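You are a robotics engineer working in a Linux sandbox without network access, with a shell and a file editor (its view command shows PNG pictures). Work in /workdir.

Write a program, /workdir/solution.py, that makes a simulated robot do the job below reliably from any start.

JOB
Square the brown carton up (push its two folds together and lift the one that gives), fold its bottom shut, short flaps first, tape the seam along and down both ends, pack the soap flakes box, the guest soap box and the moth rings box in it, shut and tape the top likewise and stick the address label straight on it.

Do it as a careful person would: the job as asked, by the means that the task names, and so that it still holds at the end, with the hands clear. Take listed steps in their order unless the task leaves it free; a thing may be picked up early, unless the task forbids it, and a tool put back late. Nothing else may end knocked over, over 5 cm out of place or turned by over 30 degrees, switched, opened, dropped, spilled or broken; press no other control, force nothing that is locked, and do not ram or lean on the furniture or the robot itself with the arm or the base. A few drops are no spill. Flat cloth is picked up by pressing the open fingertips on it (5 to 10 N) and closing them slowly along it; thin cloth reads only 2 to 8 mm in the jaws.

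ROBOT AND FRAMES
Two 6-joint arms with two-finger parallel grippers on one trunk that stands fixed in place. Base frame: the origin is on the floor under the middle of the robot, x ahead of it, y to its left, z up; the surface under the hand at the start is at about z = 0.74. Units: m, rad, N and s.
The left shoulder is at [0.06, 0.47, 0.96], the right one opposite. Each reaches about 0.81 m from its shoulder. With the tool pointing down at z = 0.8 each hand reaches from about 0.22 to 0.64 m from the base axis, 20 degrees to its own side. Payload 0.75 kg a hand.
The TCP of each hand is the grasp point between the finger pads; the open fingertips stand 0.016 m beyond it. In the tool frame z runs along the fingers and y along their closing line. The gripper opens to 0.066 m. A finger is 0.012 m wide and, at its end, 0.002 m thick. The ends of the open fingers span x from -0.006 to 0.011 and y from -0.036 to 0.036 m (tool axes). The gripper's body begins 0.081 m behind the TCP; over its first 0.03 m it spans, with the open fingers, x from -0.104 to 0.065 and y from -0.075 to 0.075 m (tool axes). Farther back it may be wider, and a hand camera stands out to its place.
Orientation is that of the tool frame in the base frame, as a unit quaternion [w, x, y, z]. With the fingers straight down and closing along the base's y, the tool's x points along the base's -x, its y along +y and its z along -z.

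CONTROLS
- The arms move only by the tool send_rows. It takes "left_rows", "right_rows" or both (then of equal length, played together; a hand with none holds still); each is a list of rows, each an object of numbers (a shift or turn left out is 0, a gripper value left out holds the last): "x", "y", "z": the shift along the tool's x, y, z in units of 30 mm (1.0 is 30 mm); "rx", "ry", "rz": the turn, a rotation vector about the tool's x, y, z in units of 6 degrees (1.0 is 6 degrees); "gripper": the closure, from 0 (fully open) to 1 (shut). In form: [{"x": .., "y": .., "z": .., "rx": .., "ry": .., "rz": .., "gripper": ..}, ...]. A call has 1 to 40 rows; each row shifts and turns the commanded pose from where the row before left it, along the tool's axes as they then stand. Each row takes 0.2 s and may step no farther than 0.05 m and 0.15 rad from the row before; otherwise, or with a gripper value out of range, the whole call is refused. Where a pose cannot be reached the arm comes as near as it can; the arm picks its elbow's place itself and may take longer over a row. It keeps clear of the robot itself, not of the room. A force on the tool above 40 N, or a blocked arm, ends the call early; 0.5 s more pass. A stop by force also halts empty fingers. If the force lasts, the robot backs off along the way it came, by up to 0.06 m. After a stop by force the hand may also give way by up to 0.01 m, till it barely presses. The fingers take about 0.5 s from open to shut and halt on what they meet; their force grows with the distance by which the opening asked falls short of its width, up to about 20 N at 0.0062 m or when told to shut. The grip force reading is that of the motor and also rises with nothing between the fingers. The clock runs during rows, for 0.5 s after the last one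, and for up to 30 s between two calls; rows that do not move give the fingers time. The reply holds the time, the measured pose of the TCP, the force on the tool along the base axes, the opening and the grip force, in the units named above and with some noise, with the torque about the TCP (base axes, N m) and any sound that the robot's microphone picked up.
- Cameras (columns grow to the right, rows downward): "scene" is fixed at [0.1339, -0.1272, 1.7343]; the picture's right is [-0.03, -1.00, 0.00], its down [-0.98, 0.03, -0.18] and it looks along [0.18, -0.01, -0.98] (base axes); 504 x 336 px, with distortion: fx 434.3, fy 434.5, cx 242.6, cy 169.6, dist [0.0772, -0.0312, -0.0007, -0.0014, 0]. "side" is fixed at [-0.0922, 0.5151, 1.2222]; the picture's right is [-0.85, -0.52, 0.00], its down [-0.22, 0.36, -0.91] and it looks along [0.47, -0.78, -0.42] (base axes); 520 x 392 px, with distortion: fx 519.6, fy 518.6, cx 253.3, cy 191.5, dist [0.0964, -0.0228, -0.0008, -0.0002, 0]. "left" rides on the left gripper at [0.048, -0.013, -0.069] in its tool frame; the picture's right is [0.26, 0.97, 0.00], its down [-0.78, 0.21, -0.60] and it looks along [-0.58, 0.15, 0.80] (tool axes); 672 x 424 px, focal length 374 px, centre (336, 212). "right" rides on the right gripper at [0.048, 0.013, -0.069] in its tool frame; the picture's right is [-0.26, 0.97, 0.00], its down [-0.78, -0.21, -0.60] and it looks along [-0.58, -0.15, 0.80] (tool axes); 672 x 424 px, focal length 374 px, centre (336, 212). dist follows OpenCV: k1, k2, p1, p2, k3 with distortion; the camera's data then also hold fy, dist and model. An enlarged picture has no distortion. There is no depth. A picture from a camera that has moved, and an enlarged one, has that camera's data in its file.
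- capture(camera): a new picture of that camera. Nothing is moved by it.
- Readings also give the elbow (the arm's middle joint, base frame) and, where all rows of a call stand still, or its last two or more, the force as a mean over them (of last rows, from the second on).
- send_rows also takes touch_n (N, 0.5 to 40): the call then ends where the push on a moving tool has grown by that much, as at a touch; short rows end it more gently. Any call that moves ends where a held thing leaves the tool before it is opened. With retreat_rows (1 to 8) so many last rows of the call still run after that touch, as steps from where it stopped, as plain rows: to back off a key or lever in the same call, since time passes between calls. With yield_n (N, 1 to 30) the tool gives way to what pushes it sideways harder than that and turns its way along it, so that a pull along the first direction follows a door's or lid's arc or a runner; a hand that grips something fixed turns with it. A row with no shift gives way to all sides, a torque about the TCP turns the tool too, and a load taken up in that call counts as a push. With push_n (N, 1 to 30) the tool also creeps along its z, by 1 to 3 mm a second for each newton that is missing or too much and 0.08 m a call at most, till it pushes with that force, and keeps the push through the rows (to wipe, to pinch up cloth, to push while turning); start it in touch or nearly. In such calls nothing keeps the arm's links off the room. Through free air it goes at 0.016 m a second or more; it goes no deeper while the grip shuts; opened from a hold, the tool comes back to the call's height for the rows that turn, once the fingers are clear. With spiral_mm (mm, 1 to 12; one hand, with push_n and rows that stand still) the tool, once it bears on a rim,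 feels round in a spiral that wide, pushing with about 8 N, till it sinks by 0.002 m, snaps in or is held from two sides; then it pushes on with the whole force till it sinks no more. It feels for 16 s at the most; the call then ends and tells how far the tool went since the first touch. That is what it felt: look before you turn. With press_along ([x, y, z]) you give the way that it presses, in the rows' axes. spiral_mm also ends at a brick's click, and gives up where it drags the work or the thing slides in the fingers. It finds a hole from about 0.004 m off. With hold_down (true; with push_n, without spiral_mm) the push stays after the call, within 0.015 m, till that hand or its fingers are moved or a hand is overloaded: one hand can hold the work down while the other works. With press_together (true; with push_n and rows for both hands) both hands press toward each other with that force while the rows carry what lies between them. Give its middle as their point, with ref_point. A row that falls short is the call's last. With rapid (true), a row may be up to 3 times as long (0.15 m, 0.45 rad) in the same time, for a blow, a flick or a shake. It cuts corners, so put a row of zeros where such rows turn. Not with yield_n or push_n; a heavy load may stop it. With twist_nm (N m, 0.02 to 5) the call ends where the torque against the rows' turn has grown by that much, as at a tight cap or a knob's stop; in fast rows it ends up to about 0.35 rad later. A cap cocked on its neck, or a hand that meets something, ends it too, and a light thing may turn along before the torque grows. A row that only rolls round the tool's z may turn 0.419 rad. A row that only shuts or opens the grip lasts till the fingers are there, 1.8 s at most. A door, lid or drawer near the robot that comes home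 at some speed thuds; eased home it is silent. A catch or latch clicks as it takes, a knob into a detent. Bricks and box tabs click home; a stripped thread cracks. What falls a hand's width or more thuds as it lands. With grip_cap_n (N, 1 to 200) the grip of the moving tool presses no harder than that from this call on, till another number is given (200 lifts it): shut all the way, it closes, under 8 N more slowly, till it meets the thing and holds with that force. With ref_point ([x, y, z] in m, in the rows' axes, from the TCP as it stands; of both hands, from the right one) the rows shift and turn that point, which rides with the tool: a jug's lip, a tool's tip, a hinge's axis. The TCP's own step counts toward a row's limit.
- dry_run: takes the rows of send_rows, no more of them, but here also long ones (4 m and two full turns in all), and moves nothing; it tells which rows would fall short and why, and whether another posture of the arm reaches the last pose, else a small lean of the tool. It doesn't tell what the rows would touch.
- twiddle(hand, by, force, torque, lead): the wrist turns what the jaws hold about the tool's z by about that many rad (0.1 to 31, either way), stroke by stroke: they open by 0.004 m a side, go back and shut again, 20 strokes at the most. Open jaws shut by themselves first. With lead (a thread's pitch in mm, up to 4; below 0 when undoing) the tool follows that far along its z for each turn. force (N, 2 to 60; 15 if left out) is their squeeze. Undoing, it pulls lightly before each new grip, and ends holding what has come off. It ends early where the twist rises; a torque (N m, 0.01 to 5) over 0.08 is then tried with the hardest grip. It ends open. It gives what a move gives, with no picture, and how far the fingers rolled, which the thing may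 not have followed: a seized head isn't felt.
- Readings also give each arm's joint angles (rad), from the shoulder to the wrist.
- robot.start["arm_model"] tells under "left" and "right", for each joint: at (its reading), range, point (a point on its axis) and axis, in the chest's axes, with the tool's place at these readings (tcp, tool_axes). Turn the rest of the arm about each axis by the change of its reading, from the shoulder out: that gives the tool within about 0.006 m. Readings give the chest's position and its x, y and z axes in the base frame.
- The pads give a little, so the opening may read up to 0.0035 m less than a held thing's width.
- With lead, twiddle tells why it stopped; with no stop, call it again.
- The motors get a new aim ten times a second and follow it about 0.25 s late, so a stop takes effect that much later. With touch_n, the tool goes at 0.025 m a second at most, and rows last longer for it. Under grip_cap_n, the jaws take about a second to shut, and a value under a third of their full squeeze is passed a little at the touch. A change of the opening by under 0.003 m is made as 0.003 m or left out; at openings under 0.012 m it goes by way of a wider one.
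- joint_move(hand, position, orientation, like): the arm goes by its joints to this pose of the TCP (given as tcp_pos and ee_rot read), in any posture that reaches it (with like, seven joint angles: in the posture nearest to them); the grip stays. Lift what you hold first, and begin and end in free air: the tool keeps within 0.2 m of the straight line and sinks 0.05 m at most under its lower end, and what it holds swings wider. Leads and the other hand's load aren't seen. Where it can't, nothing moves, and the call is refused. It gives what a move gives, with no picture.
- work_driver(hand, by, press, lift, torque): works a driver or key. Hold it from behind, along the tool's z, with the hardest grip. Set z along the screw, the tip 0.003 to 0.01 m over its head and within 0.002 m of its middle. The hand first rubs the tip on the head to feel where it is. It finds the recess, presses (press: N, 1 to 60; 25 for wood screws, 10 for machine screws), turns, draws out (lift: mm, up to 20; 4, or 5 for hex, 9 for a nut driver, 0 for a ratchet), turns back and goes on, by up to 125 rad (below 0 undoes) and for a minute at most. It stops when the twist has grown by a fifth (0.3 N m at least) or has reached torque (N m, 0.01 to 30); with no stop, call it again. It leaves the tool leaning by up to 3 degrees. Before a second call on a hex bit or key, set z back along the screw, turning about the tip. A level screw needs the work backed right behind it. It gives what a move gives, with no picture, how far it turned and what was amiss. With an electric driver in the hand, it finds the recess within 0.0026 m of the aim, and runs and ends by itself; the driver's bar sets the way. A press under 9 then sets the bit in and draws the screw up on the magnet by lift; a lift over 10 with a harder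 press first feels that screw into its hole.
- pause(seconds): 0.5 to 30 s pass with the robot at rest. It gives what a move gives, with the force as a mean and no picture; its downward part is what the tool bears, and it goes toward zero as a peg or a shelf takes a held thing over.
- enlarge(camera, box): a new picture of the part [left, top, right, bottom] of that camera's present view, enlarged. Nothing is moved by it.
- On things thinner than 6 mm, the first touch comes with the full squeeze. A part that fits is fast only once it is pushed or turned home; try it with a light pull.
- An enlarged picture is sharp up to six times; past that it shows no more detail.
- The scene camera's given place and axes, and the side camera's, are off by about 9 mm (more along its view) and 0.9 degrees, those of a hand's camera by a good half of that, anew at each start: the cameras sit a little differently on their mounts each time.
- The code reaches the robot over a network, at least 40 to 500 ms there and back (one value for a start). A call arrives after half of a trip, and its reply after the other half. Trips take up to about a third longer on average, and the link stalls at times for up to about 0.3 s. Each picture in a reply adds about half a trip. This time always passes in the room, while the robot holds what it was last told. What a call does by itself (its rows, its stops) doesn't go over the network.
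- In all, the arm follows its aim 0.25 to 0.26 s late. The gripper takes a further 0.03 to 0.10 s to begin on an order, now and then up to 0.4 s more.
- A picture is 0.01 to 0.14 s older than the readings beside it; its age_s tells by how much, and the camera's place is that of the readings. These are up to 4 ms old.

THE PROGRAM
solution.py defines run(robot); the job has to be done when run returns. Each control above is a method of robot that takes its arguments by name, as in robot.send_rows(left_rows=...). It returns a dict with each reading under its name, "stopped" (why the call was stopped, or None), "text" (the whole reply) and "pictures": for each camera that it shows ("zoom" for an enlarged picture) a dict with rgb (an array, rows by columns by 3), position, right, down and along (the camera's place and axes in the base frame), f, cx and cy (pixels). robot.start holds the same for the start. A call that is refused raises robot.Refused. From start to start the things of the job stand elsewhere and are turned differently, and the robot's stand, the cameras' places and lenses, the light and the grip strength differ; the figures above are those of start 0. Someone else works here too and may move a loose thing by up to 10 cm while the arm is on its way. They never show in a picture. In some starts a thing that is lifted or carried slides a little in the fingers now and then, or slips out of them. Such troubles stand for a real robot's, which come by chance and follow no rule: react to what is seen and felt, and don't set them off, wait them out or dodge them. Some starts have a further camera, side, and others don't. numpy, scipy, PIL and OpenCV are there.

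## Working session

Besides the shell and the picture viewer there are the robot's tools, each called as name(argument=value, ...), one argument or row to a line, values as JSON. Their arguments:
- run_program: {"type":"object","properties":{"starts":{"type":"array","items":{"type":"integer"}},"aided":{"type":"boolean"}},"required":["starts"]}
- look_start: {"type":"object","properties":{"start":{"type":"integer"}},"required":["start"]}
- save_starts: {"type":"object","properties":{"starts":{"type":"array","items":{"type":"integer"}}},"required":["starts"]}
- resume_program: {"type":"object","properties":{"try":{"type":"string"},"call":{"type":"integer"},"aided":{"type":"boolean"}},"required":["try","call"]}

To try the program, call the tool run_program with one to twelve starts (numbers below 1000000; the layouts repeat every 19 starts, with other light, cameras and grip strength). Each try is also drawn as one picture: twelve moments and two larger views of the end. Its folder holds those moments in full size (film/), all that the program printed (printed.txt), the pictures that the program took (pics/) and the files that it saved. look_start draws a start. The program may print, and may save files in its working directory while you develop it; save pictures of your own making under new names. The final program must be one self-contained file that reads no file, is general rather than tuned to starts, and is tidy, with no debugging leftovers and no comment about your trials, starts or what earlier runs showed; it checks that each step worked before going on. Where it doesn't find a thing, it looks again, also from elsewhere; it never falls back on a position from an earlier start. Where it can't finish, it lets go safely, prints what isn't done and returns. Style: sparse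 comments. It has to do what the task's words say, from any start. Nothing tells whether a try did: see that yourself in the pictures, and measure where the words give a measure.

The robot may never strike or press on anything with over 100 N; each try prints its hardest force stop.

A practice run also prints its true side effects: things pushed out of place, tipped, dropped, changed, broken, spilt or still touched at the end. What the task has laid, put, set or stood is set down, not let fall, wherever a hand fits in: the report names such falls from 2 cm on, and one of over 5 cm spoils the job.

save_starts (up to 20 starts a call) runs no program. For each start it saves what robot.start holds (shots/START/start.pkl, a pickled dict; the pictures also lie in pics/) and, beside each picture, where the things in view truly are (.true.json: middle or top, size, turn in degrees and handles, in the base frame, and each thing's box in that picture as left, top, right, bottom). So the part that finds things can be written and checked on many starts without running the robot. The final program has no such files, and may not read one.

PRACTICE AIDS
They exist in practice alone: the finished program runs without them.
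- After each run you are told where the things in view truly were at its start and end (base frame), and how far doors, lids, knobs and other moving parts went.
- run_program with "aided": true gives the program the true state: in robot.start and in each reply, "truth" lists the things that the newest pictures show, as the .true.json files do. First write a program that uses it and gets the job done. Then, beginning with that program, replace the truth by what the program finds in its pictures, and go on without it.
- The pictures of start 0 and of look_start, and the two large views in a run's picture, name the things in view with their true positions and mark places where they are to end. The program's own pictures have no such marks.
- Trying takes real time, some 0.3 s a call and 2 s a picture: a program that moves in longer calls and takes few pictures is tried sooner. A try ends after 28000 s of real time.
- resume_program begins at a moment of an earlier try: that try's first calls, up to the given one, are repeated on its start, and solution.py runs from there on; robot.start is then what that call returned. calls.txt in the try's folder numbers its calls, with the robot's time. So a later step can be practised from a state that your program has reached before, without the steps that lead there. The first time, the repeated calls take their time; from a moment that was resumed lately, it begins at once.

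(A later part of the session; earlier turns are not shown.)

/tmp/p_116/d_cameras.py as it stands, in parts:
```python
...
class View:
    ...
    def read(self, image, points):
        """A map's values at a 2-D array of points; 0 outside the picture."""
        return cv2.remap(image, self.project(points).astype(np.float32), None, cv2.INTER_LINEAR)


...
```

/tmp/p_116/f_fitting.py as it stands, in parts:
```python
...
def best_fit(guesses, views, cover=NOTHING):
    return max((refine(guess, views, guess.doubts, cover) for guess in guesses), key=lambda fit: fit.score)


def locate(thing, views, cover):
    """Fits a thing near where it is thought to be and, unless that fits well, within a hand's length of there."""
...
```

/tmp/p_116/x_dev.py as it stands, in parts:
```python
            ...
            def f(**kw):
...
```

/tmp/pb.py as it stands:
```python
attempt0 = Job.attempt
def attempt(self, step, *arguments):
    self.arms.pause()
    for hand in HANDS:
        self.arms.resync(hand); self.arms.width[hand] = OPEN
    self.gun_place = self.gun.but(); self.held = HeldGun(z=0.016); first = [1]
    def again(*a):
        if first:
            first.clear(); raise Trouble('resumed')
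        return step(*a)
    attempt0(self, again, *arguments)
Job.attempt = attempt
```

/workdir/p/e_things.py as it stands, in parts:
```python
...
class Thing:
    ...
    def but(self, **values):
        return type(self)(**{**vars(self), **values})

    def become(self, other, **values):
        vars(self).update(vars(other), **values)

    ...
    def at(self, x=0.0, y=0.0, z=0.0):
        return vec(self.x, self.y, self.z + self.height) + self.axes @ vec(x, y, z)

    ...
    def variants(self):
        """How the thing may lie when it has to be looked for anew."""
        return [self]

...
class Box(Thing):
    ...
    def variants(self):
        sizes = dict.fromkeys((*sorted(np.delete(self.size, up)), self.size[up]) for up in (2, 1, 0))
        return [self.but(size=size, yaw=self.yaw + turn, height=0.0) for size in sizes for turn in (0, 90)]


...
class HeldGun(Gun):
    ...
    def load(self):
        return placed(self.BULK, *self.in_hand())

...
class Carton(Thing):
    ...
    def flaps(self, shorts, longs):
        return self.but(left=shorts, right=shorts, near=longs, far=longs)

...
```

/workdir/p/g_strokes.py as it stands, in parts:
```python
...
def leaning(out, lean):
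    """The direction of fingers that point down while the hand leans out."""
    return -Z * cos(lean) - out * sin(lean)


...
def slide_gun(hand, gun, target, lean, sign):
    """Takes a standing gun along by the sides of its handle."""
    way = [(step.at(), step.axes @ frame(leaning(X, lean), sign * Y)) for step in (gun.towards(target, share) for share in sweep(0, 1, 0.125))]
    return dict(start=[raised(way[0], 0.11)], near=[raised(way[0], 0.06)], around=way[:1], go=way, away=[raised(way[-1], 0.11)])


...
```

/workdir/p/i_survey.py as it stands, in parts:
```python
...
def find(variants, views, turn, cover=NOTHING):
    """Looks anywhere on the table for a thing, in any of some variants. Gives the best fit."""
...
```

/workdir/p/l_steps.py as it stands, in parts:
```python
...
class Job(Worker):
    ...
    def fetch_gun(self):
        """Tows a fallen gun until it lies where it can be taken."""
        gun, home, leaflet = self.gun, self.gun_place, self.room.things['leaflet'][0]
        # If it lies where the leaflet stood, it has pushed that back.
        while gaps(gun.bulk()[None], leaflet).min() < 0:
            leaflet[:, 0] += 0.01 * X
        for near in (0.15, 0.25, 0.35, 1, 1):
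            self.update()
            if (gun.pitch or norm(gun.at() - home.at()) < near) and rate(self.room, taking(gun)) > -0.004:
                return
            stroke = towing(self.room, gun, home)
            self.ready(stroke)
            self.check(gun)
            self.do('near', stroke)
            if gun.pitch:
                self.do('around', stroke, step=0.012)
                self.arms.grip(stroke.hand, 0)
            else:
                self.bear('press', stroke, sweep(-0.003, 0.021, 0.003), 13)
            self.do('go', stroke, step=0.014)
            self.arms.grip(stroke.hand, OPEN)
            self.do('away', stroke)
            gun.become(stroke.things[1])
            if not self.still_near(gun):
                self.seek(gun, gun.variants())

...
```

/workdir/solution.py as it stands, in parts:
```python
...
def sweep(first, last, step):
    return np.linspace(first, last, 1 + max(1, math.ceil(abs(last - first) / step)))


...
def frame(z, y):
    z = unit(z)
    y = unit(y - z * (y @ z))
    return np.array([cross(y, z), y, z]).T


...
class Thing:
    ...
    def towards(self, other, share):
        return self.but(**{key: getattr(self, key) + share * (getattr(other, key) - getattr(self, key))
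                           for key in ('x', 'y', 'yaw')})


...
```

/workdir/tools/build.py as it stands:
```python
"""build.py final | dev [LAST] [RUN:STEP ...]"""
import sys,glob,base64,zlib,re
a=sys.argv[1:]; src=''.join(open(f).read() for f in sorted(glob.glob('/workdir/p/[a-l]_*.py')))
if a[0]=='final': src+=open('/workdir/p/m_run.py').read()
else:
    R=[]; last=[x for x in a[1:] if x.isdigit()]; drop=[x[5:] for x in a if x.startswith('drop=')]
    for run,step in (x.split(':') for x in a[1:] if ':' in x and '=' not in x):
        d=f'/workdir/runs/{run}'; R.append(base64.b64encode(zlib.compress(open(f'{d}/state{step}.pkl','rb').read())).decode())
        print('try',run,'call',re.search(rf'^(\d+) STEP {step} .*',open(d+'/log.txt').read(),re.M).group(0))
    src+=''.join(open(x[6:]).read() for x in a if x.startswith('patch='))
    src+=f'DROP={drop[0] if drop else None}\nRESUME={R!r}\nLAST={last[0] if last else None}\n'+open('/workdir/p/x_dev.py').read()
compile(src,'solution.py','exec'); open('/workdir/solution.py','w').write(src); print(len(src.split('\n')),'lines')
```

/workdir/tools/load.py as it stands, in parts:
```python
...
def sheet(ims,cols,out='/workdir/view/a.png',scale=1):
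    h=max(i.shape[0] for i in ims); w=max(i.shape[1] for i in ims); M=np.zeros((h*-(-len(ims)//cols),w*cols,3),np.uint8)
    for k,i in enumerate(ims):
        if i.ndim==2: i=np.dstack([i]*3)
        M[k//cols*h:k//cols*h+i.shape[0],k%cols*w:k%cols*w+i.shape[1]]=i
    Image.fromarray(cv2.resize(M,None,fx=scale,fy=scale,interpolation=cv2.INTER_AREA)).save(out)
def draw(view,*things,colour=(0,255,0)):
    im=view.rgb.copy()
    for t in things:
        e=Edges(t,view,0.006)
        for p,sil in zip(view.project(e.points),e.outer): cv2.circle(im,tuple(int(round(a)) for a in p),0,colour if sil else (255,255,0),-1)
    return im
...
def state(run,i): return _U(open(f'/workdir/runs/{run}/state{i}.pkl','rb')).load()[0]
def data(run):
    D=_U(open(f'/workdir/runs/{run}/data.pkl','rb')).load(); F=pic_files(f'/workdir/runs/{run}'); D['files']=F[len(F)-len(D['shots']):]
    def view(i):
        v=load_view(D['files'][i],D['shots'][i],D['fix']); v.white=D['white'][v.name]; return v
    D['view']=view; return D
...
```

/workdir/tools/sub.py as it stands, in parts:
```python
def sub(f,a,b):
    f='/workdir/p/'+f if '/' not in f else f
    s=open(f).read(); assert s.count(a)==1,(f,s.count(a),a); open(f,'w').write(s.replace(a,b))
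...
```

```bash
cd /workdir && cat > /tmp/s3.py <<'E'
exec(open('/workdir/tools/load.py').read())
run='119_start93'; D=data(run); J=state(run,5); g=J.things['tape gun']; V=D['view']
c=J.things['carton']; print(c.at().round(3),c.yaw,c.near); print(D['truth']['brown carton'])
c.become(locate(c,[V(0)],J.cover(c)).thing); c.become(c.flaps(90,88)); print(c.at().round(3),c.yaw,c.near)
cover=J.cover(g); ims=[]
for idx,close in (([6,7,8,9],[10,11,12]),([6,7,8,9,13,14,15,16,17,18,19,20],[21,22,23])):
    views=[V(i) for i in idx]; guess,share,score=find(g.variants(),views,45,cover)
    print('%.2f %.0f'%(share,score),guess.at().round(3),round(guess.yaw),round(guess.pitch),guess.flipped)
    cv=[V(i) for i in close]; f=best_fit([guess,*guess.variants()],cv,cover); print('  %.2f %.0f'%(f.share,f.score),f.thing.at().round(3),round(f.thing.yaw),round(f.thing.pitch),f.thing.flipped)
    t=g.but(x=0.3,y=-0.286,yaw=-66,pitch=49); f=best_fit([t],cv,cover); print('  true %.2f %.0f'%(f.share,f.score),f.thing.at().round(3),round(f.thing.yaw),round(f.thing.pitch))
    ims+=[draw(v,f.thing) for v in cv]
sheet(ims,3)
E
OMP_NUM_THREADS=1 python /tmp/s3.py | tail -12 | cut -c1-200
```

```text
[ 0.32  -0.021  0.914] -93.37755404168703 52.48477665197031
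{'name': 'brown carton', 'centre': [0.258, -0.148, 0.864], 'size': [0.21, 0.096, 0.004], 'yaw': -90.0, 'tilt': 90, 'foot_top_z': [0.816, 0.912], 'call': 688}
[ 0.335 -0.153  0.914] -90.13689869897203 88
0.68 20 [ 0.3   -0.286  0.905] -66 49 False
  0.45 -16 [ 0.3   -0.287  0.905] -66 49 False
  true 0.45 -20 [ 0.3   -0.287  0.905] -66 49
0.46 -14 [ 0.3   -0.287  0.905] -66 49 False
  0.44 -20 [ 0.299 -0.287  0.904] -66 48 False
  true 0.43 -24 [ 0.3   -0.287  0.904] -66 48
```

View /workdir/view/a.png

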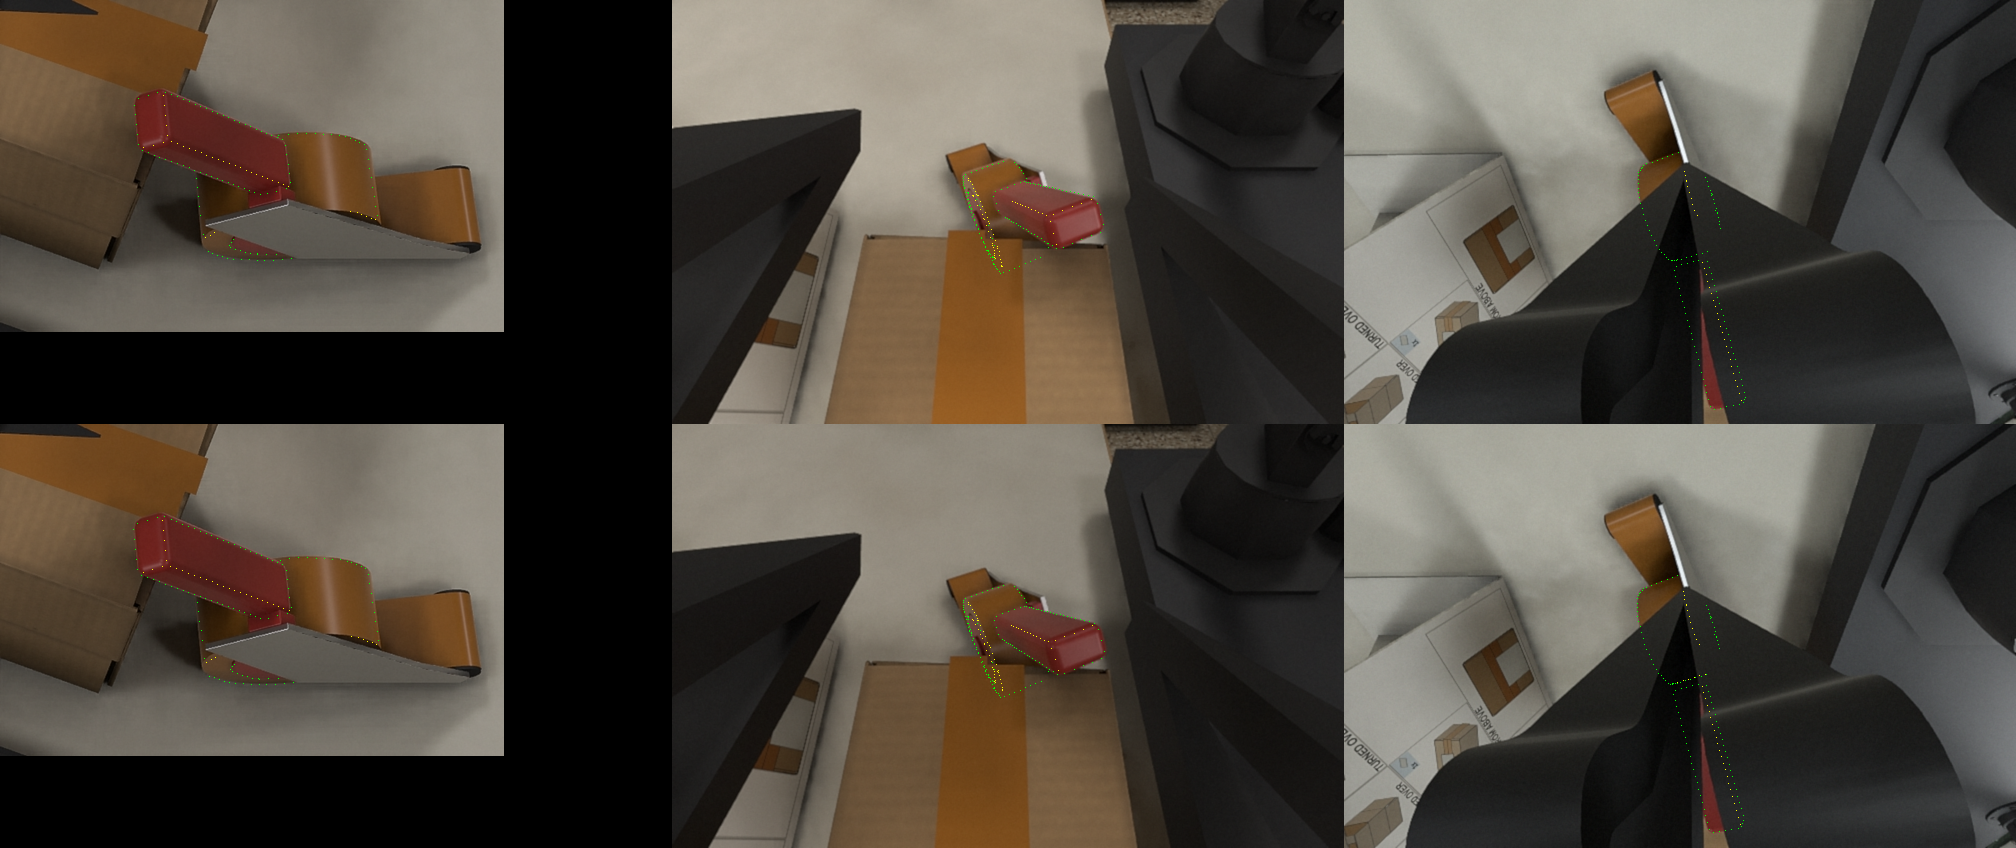

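```bash
cd /workdir && sed -i "s/self.arms.width\[hand\] = OPEN/self.arms.width[hand] = OPEN * (hand == 'left')/; s/self.held = HeldGun(z=0.016);/self.held = HeldGun(z=0.016); self.arms.load['right'] = self.held.load();/" /tmp/pb.py && python tools/build.py dev 0 patch=/tmp/pb.py 101_start93:5
```

```text
try 101_start93 call 328 STEP 5 tape the bottom clock 560 real 659 MB 389
2824 lines
```

resume_program(
  try="101_start93",
  call=380,
  aided=true,
)

```text
start 93: the program ran to its end; ended at 1094 s after 229 calls; force stops 0; side effects: none; picture: runs/120_start93/film.png
truly, at the start (base frame, m): brown carton middle [0.341, -0.102, 0.742], turned -102.0 degrees; soap flakes box middle [0.35, 0.148, 0.77], turned -5.0 degrees; brown carton inside top [0.299, -0.094, 0.818], turned -102.0 degrees; guest soap box middle [0.362, 0.255, 0.76], turned -18.0 degrees; moth rings box middle [0.226, 0.187, 0.771], turned -10.0 degrees; address label middle [0.471, 0.153, 0.815], turned -75.0 degrees; brown carton left wall middle [0.347, -0.073, 0.748], turned to 2.0 degrees (shut 90.0, open 0.0); brown carton left bottom flap middle [0.266, -0.056, 0.748], turned to 0.0 degrees (shut 90.0, open 0.0); brown carton front bottom flap middle [0.256, -0.085, 0.742], turned to 0.0 degrees (shut 90.0, open 0.0); brown carton left top flap middle [0.428, -0.089, 0.748], turned to 0.0 degrees (shut 90.0, open 0.0); brown carton back wall middle [0.311, -0.249, 0.751], turned to 178.0 degrees (shut 90.0, open 0.0); brown carton front top flap middle [0.425, -0.119, 0.742], turned to 0.0 degrees (shut 90.0, open 0.0); brown carton back bottom flap middle [0.226, -0.232, 0.751], turned to 0.0 degrees (shut 90.0, open 0.0); brown carton back top flap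 middle [0.395, -0.266, 0.751], turned to 0.0 degrees (shut 90.0, open 0.0); brown carton right wall middle [0.305, -0.279, 0.744], turned to 2.0 degrees (shut 90.0, open 0.0); brown carton right bottom flap middle [0.224, -0.262, 0.744], turned to -0.0 degrees (shut 90.0, open 0.0)
truly, at the end (base frame, m): brown carton middle [0.256, -0.156, 0.864], turned -91.0 degrees; soap flakes box middle [0.363, 0.421, 0.77], turned 90.0 degrees; brown carton inside top [0.333, -0.157, 0.906], turned -91.0 degrees; guest soap box middle [0.431, 0.298, 0.76], turned -136.0 degrees; moth rings box middle [0.268, 0.398, 0.771], turned 1.0 degrees; address label middle [0.471, 0.153, 0.815], turned -75.0 degrees; brown carton left bottom flap middle [0.333, -0.091, 0.908], turned to 90.0 degrees (shut 90.0, open 0.0); brown carton right bottom flap middle [0.333, -0.229, 0.908], turned to 90.0 degrees (shut 90.0, open 0.0); brown carton left wall middle [0.335, -0.053, 0.864], turned to 87.4 degrees (shut 90.0, open 0.0); brown carton right wall middle [0.331, -0.267, 0.864], turned to 87.4 degrees (shut 90.0, open 0.0); brown carton front bottom flap middle [0.295, -0.156, 0.912], turned to 90.3 degrees (shut 90.0, open 0.0); brown carton back bottom flap middle [0.372, -0.164, 0.912], turned to 90.3 degrees (shut 90.0, open 0.0); brown carton back wall middle [0.41, -0.165, 0.864], turned to 92.6 degrees (shut 90.0, open 0.0); brown carton left top flap middle [0.335, -0.053, 0.782], turned to -0.0 degrees (shut 90.0, open 0.0); brown carton right top flap middle [0.331, -0.267, 0.782], turned to 0.0 degrees (shut 90.0, open 0.0); red tape gun middle [0.386, -0.512, 0.769], turned -23.0 degrees
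truly, parts that move: brown carton left wall turns from 90 (shut) to 0 (open) degrees: 2 at the start, 2 to 87.5 on the way, 87.4 at the end; brown carton left bottom flap turns from 90 (shut) to 0 (open) degrees: 0 at the start, 0 to 90 on the way, 90 at the end; brown carton front bottom flap turns from 90 (shut) to 0 (open) degrees: 0 at the start, 0 to 90.3 on the way, 90.3 at the end; brown carton left top flap turns from 90 (shut) to 0 (open) degrees: 0 at the start, 0 to 0 on the way, -0 at the end; brown carton back wall turns from 90 (shut) to 0 (open) degrees: 178 at the start, 92.5 to 178 on the way, 92.6 at the end; brown carton front top flap turns from 90 (shut) to 0 (open) degrees: 0 at the start, -0.2 to 0.7 on the way, 0.7 at the end; brown carton back bottom flap turns from 90 (shut) to 0 (open) degrees: 0 at the start, 0 to 90.3 on the way, 90.3 at the end; brown carton back top flap turns from 90 (shut) to 0 (open) degrees: 0 at the start, 0 to 1.1 on the way, 0.2 at the end
330  Try 1 of 6: resumed.
finished | call 557 real 612 MB 170
```

```bash
cd /workdir && grep -E 'NOTE|SEEK|gun|STOP' runs/120_start93/log.txt | cut -c1-170 | head -50
```

```text
330 NOTE  Try 1 of 6: resumed.
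360 SEEK tape gun 299,-287,-65.9  | T [0.316, -0.329, 0.827] -68.0 t90
387    to slide_gun send_ R[0, 0, 3] w65.9
387 READY slide_gun right {'lean': 35, 'sign': -1} -10
390 LOOK#2 tape gun 299,-287,-65.9 -> 300,-286,-66.9 share 0.62 sl | T [0.316, -0.329, 0.827] -68.0 t90
391    slide_gun.near send_ R[1, 0, 4] w65.9
392    slide_gun.around send_ R[1, 0, 3] w65.9
393    slide_gun.around send_ R[-4, 0, 2] w33.6
394    slide_gun.go send_ R[-6, 3, 0] w33.6
395    slide_gun.go send_ R[0, 0, 0] w65.7
396    slide_gun.away send_ R[0, -2, -5] w65.7
432 SEEK tape gun 300,-508,-22.6  | T [0.34, -0.527, 0.827] -24.0 t90
433    to take_standing_gun send_ R[-1, 1, 3] w51.7
434    to take_standing_gun send_ R[5, 4, 2] w51.7
434 READY take_standing_gun right {'swing': 20} 14
437 LOOK#3 tape gun 300,-508,-22.6 -> 302,-507,-24.6 share 0.59 sr | T [0.34, -0.527, 0.827] -24.0 t90
438    take_standing_gun.near send_ R[0, 1, 4] w51.7
441 LOOK#4 tape gun 302,-507,-24.6 -> 301,-508,-23.9 share 0.70 sr | T [0.34, -0.527, 0.827] -24.0 t90
442    take_standing_gun.around send_ R[0, 1, 4] w51.7
443    take_standing_gun.around send_ R[-3, -1, 5] w22.5
444    take_standing_gun.lift send_ R[2, 0, -10] w21.6
445    take_standing_gun.hang send_ R[-7, 1, -9] w21.6
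446    to show_gun send_ R[1, 1, -8] w21.6
446 READY show_gun right {} 15
451    to align_gun send_ R[8, -2, 0] w21.6
451 READY align_gun right {} 15
452    align_gun.tilt send_ R[-7, 1, -9] w21.6
453    to show_gun send_ R[-7, 0, -10] w21.6
453 READY show_gun right {} 15
458    to lay_gun send_ R[-1, 0, -1] w21.6
458 READY lay_gun right {'tilt': 20} 15
459    lay_gun.near send_ R[2, 0, -1] w21.6
460    lay_gun.touch send_ R[-2, 0, 6] w21.6
461    lay_gun.lay send_ R[-8, 2, 14] w21.8
462    lay_gun.lay send_ R[-1, -1, 2] w65.7
463    lay_gun.away send_ R[1, -1, -5] w65.7
466 LOOK#7 tape gun 296,-493,-23.4 -> 296,-493,-22.6 share 0.83 sr | T [0.382, -0.512, 0.769] -23.0 t0
467    to take_gun send_ R[1, 0, -5] w65.7
467 READY take_gun right {} 15
470 LOOK#8 tape gun 296,-493,-22.6 -> 296,-493,-22.5 share 0.83 sr | T [0.382, -0.512, 0.769] -23.0 t0
471    take_gun.near send_ R[1, -1, 4] w65.7
474 LOOK#9 tape gun 296,-493,-22.5 -> 296,-493,-22.5 share 0.74 sr | T [0.382, -0.512, 0.769] -23.0 t0
475    take_gun.around send_ R[1, -1, 3] w65.7
476    take_gun.around send_ R[0, -1, 5] w21.6
477    take_gun.lift send_ R[-6, 2, -4] w21.6
478    take_gun.hang send_ R[7, 0, 0] w21.6
479    to show_gun send_ R[8, 0, 1] w21.6
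479 READY show_gun right {} 15
511    to show_gun send_ R[1, -1, -7] w22.7
511 READY show_gun right {} 15
```

```bash
cd /workdir && ls runs | tail -4
cp -r p /tmp/p_120; python tools/build.py dev 0 patch=/tmp/pb.py 101_start98:5
```

```text
117_start133
118_start133
119_start93
120_start93
try 101_start98 call 585 STEP 5 tape the bottom clock 876 real 969 MB 385
2824 lines
```

resume_program(
  try="101_start98",
  call=676,
  aided=true,
)

```text
start 98: the program ran to its end; ended at 1379 s after 207 calls; force stops 0; side effects: none; picture: runs/121_start98/film.png
truly, at the start (base frame, m): soap flakes box middle [0.317, 0.153, 0.77], turned -96.0 degrees; brown carton inside top [0.272, -0.063, 0.818], turned -81.0 degrees; guest soap box middle [0.281, 0.281, 0.76], turned 80.0 degrees; moth rings box middle [0.222, 0.181, 0.771], turned -79.0 degrees; address label middle [0.473, 0.24, 0.815], turned -116.0 degrees; brown carton left wall middle [0.309, -0.027, 0.748], turned to 2.0 degrees (shut 90.0, open 0.0); brown carton left top flap middle [0.39, -0.014, 0.748], turned to 0.0 degrees (shut 90.0, open 0.0); brown carton back wall middle [0.336, -0.205, 0.751], turned to 178.0 degrees (shut 90.0, open 0.0); brown carton front top flap middle [0.399, -0.044, 0.742], turned to 0.0 degrees (shut 90.0, open 0.0); brown carton back top flap middle [0.422, -0.192, 0.751], turned to 0.0 degrees (shut 90.0, open 0.0); brown carton left bottom flap middle [0.227, -0.04, 0.748], turned to 0.0 degrees (shut 90.0, open 0.0); brown carton front bottom flap middle [0.228, -0.07, 0.742], turned to 0.0 degrees (shut 90.0, open 0.0); brown carton back bottom flap middle [0.251, -0.218, 0.751], turned to 0.0 degrees (shut 90.0, open 0.0); brown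 carton right wall middle [0.341, -0.235, 0.744], turned to 2.0 degrees (shut 90.0, open 0.0); brown carton right top flap middle [0.422, -0.222, 0.744], turned to -0.0 degrees (shut 90.0, open 0.0); brown carton right bottom flap middle [0.259, -0.247, 0.744], turned to -0.0 degrees (shut 90.0, open 0.0)
truly, at the end (base frame, m): brown carton middle [0.248, -0.169, 0.864], turned -101.0 degrees; soap flakes box middle [0.28, 0.419, 0.77], turned -45.0 degrees; brown carton inside top [0.323, -0.184, 0.906], turned -101.0 degrees; guest soap box middle [0.427, 0.368, 0.76], turned 179.0 degrees; moth rings box middle [0.379, 0.468, 0.771], turned -89.0 degrees; address label middle [0.473, 0.24, 0.815], turned -116.0 degrees; brown carton left bottom flap middle [0.337, -0.116, 0.908], turned to 90.0 degrees (shut 90.0, open 0.0); brown carton right bottom flap middle [0.31, -0.251, 0.908], turned to 90.0 degrees (shut 90.0, open 0.0); brown carton left wall middle [0.345, -0.079, 0.864], turned to 90.1 degrees (shut 90.0, open 0.0); brown carton right wall middle [0.302, -0.288, 0.864], turned to 90.1 degrees (shut 90.0, open 0.0); brown carton front bottom flap middle [0.285, -0.176, 0.912], turned to 90.3 degrees (shut 90.0, open 0.0); brown carton back bottom flap middle [0.361, -0.191, 0.912], turned to 90.2 degrees (shut 90.0, open 0.0); brown carton back wall middle [0.399, -0.199, 0.864], turned to 89.9 degrees (shut 90.0, open 0.0); brown carton left top flap middle [0.345, -0.079, 0.782], turned to -0.0 degrees (shut 90.0, open 0.0); brown carton right top flap middle [0.302, -0.288, 0.782], turned to 0.2 degrees (shut 90.0, open 0.0); red tape gun middle [0.431, -0.437, 0.769], turned -21.0 degrees
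truly, parts that move: brown carton left wall turns from 90 (shut) to 0 (open) degrees: 2 at the start, 2 to 93 on the way, 90.1 at the end; brown carton left top flap turns from 90 (shut) to 0 (open) degrees: 0 at the start, -0.1 to 0.7 on the way, -0 at the end; brown carton back wall turns from 90 (shut) to 0 (open) degrees: 178 at the start, 87 to 178 on the way, 89.9 at the end; brown carton front top flap turns from 90 (shut) to 0 (open) degrees: 0 at the start, -2.3 to 1.6 on the way, 0.1 at the end; brown carton back top flap turns from 90 (shut) to 0 (open) degrees: 0 at the start, -2.4 to 5.1 on the way, -0.2 at the end; brown carton left bottom flap turns from 90 (shut) to 0 (open) degrees: 0 at the start, -0.4 to 93.7 on the way, 90 at the end; brown carton front bottom flap turns from 90 (shut) to 0 (open) degrees: 0 at the start, -5.6 to 90.4 on the way, 90.3 at the end; brown carton back bottom flap turns from 90 (shut) to 0 (open) degrees: 0 at the start, -1 to 90.3 on the way, 90.2 at the end
587  Try 1 of 6: resumed.
finished | call 792 real 477 MB 133
```

```bash
cd /workdir && grep -v '^[0-9]*    ' runs/116_start131/log.txt | awk '/STEP 2/,/STEP 3/' | cut -c1-170 | head -30; grep -B6 -A3 "NOTE" runs/116_start132/log.txt | cut -c1-170 | head -30; grep -n "def bring" -A62 p/l_steps.py | cut -d- -f2- | cut -c1-170
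```

```text
153 STEP 2 square the carton up clock 282 real 430 MB 386
157 READY slide left {'lean': 3} 9 slide right {'lean': 12} 15
161 LOOK#9 carton 340,-101,-101.2 w2 n0 r0 f0 l0 -> 341,-101,-101.1 w2 n0 r0 f0 l0 share 0.89 slr | T [0.341, -0.102, 0.742] -102.0 t0 w2/2 F0 R-0 B0 L0
171 LOOK#10 carton 326,-30,-90.0 w2 n0 r0 f0 l0 -> 328,-30,-90.3 w2 n0 r0 f0 l0 share 0.98 slr | T [0.329, -0.031, 0.742] -91.0 t0 w2/2 F0 R-0 B0 L0
171 READY stop_fold left {} -9 lift_fold right {'lean': 30} 0
171 NOTE to stop_fold Try 1 of 6: no room for the left hand to work.
192 LOOK#11 carton 328,-30,-90.3 w2 n0 r0 f0 l0 -> 327,-29,-90.2 w2 n0 r0 f0 l0 share 0.97 s | T [0.329, -0.031, 0.742] -91.0 t0 w?/? F? R? B? L?
193 READY watch left {'side': 0, 'steep': 48, 'flip': 1} 15
194 READY watch right {'side': 0, 'steep': 48, 'flip': 1} 15
198 LOOK#12 carton 327,-29,-90.2 w2 n0 r0 f0 l0 -> 328,-30,-90.2 w2 n0 r0 f0 l0 share 0.98 slr | T [0.329, -0.031, 0.742] -91.0 t0 w2/2 F? R-0 B0 L0
198 RECOVERED cart 328,-30,-90.2 w2 n0 r0 f0 l0 T [0.329, -0.031, 0.742] -91.0 t0 w2/2 F? R-0 B0 L0; labe 469,154,-75.2 T [0.496, 0.159, 0.777] -75.0 t0; tape 295,-492,-2
200 READY stop_fold left {} -9 lift_fold right {'lean': 30} 15
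204 LOOK#13 carton 328,-30,-90.2 w2 n0 r0 f0 l0 -> 329,-31,-90.2 w2 n0 r0 f0 l0 share 0.96 slr | T [0.329, -0.031, 0.742] -91.0 t0 w2/2 F0 R-0 B0 L0
226 LOOK#14 carton 329,-25,-90.2 w90 n0 r0 f0 l0 -> 328,-27,-90.7 w92 n0 r0 f0 l-1 share 0.96 slr | T [0.329, -0.027, 0.742] -91.0 t0 w92/92 F? R0 B0 L0
230 READY brace left {'swing': 10, 'dip': 0.45, 'sign': 1} 2
239 LOOK#15 carton 328,-27,-90.7 w84 n0 r0 f0 l44 -> 329,-9,-90.0 w85 n0 r0 f0 l44 share 0.95 slr | T [0.329, -0.009, 0.743] -90.0 t1 w85/85 F-2 R0 B-1 L44
239 STEP 3 stand it on its head clock 402 real 587 MB 386
148    to park_box send_ L[2, 0, -4] w66.0
149    to park_box send_ L[2, -3, -2] w66.0
149 READY park_box left {'tilt': 0, 'side': 45, 'end': 0} 15
152 LOOK#3 moth rings box 308,129,-9.6 -> 308,129,-9.6 share 0.83 sl | T [0.307, 0.131, 0.771] -99.0 t0
153    park_box.near send_ L[1, 0, 4] w66.0
159 LOOK#4 moth rings box 308,129,-9.6 -> 377,78,-6.6 share 0.85 slsl | T [0.375, 0.08, 0.771] -97.0 t0
159 NOTE park_box.near Try 1 of 6: the moth rings box has moved.
160    recover send_ L[1, 0, -4] w66.0
161    recover send_ R[0, -1, 4] w66.0
175    recover send_ L[3, 0, -1] w66.0
--
751    to take_gun joint R[0, -1, -4] w65.8
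752    to take_gun send_ R[0, -1, -5] w65.8
752 READY take_gun right {} 15
755 LOOK#75 tape gun 343,-502,-0.1 -> 343,-502,0.2 share 0.65 sr | T [0.43, -0.484, 0.769] 0.0 t0
756    take_gun.near send_ R[3, 1, 4] w65.8
762 LOOK#76 tape gun 343,-502,0.2 -> 344,-502,0.1 share 0.41 srsr | T [0.43, -0.484, 0.769] 0.0 t0
762 NOTE take_gun.near Try 1 of 6: the tape gun is not to be seen.
763    recover send_ L[0, -1, -6] w66.0
764    recover send_ R[0, 0, -4] w65.8
772    recover send_ L[2, 1, -1] w66.0
119:    def bring(self, name, needs):
        """Moves the carton to its planned place, unless it has room enough where it is."""
        c, room, place = self.carton, self.room, self.plan[name]
        for enough in (0.009, 0.006, 0.003, 0, -0.004):
            self.update()
            if rate_all(room, needs(c)) >= min(enough, place.slack - 0.004):
                return
            target = c.but(x=place.thing.x, y=place.thing.y, yaw=place.thing.yaw)
            if c.lying and c.wall > 75 or enough < 0.009 and c.distance(target) < 0.005:
                return
            if c.lying:
                way = needs_to_shift(room, slide, HANDS, c, target)
                direct = rate_all(room, way) if c.wall < 6 else -1
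                if direct < 0.002:
                    wish = target.but(y=(c.y + target.y) / 2 if c.wall < 6 else target.y, yaw=c.yaw)
                    detour = best_place(room, wish, lambda via: needs_to_shift(room, slide, HANDS, via.but(wall=2), target.but(wall=2))
                                        + needs_to_shift(room, tow, ['right' if c.y < 0 else 'left'], c, via), 0)
                    way = detour.needs[-1:] if detour.slack > direct + 0.003 else way
            else:
                ways = [(0, (carry, HANDS))] + [(0.006, (drag, [hand])) for hand in HANDS if min(c.near, c.far) > 25]
                way = best_of(room, ways, lambda way: needs_to_shift(room, *way, c, target)).needs
            self.shift([need for need in way if isinstance(need, Stroke)])
        raise Trouble('the carton does not come to its place')

    def shift(self, strokes):
        """Carries out strokes that take the carton somewhere."""
        c, steps = self.carton, dict(near=0.022, down=0.004, press=0.004, clamp=0.005, lift=0.008, go=0.016, lower=0.004, free=0.008)
        target = [thing for thing in strokes[0].things if isinstance(thing, Carton)][-1]
        self.ready(*strokes)
        self.check(c)
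        self.turned = target if (target.lying, target.legs) != (c.lying, c.legs) else None
        for phase in list(strokes[0].phases())[1:]:
            self.do(phase, *strokes, step=steps.get(phase, 0.02), turn=0.105)
            if phase == 'down':
                self.clear_table(strokes)
            if phase == 'clamp' and strokes[0].make is carry:
                self.tighten(strokes)
        c.become(target)
        self.look(c)
        self.turned = None

    def clear_table(self, strokes):
        """Raises fingertips that bear on the table, where they would stick."""
        for stroke in strokes:
            push = self.arms.force(stroke.hand)[2]
            if push > 7:
                stroke.variant = dict(stroke.variant, ease=0.0001 * (push + 3))
                self.do('down', stroke)

    def tighten(self, strokes):
        for squeeze in (-0.0038, -0.0055, -0.007, -0.0085):
            if (self.arms.force('left') - self.arms.force('right'))[1] > 2 * 23:
                break
            for stroke in strokes:
                stroke.variant = dict(stroke.variant, squeeze=squeeze)
            self.do('clamp', *strokes)

    def square(self):
        """Opens the flat carton and holds it square until a short flap is folded in."""
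        arms, c = self.arms, self.carton
        if c.wall > 75 and c.left > 25:
            return
        via, end = self.plan['stand'].thing, self.plan['bottom'].thing
```

```bash
cd /workdir && python - <<'E'
exec(open('tools/sub.py').read())
sub('g_strokes.py','''    way = [(step.at(), step.axes @ frame(leaning(X, lean), sign * Y)) for step in (gun.towards(target, share) for share in sweep(0, 1, 0.125))]
''','''    steps = [gun.towards(target, share) for share in sweep(0, 1, 0.125)]
    way = [(step.at(), step.axes @ frame(leaning(X, lean), sign * Y)) for step in steps]
''')
sub('l_steps.py','''"""Tows a fallen gun until it lies where it can be taken."""''','''"""Tows a fallen gun to where it can be taken."""''')
E
python tools/build.py final && awk '{ if (length($0)>140) print NR": "length($0) }' solution.py; python -m pyflakes solution.py 2>/dev/null | head; OMP_NUM_THREADS=1 timeout 500 python tools/smoke.py 2>&1 | tail -5 | cut -c1-200; cat p/m_run.py
```

```text
2714 lines
The carton is packed, taped and labelled.
calls 733
def run(robot):
    job = Job(robot)
    steps = job.steps()
    for done, (what, step, *arguments) in enumerate(steps):
        try:
            job.attempt(step, *arguments)
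        except Exception as error:
            print(f'Could not {what}: {error}.\nNot done: ' + '; '.join(name for name, *_ in steps[done:]))
            return job.give_up()
    print('The carton is packed, taped and labelled.')
```

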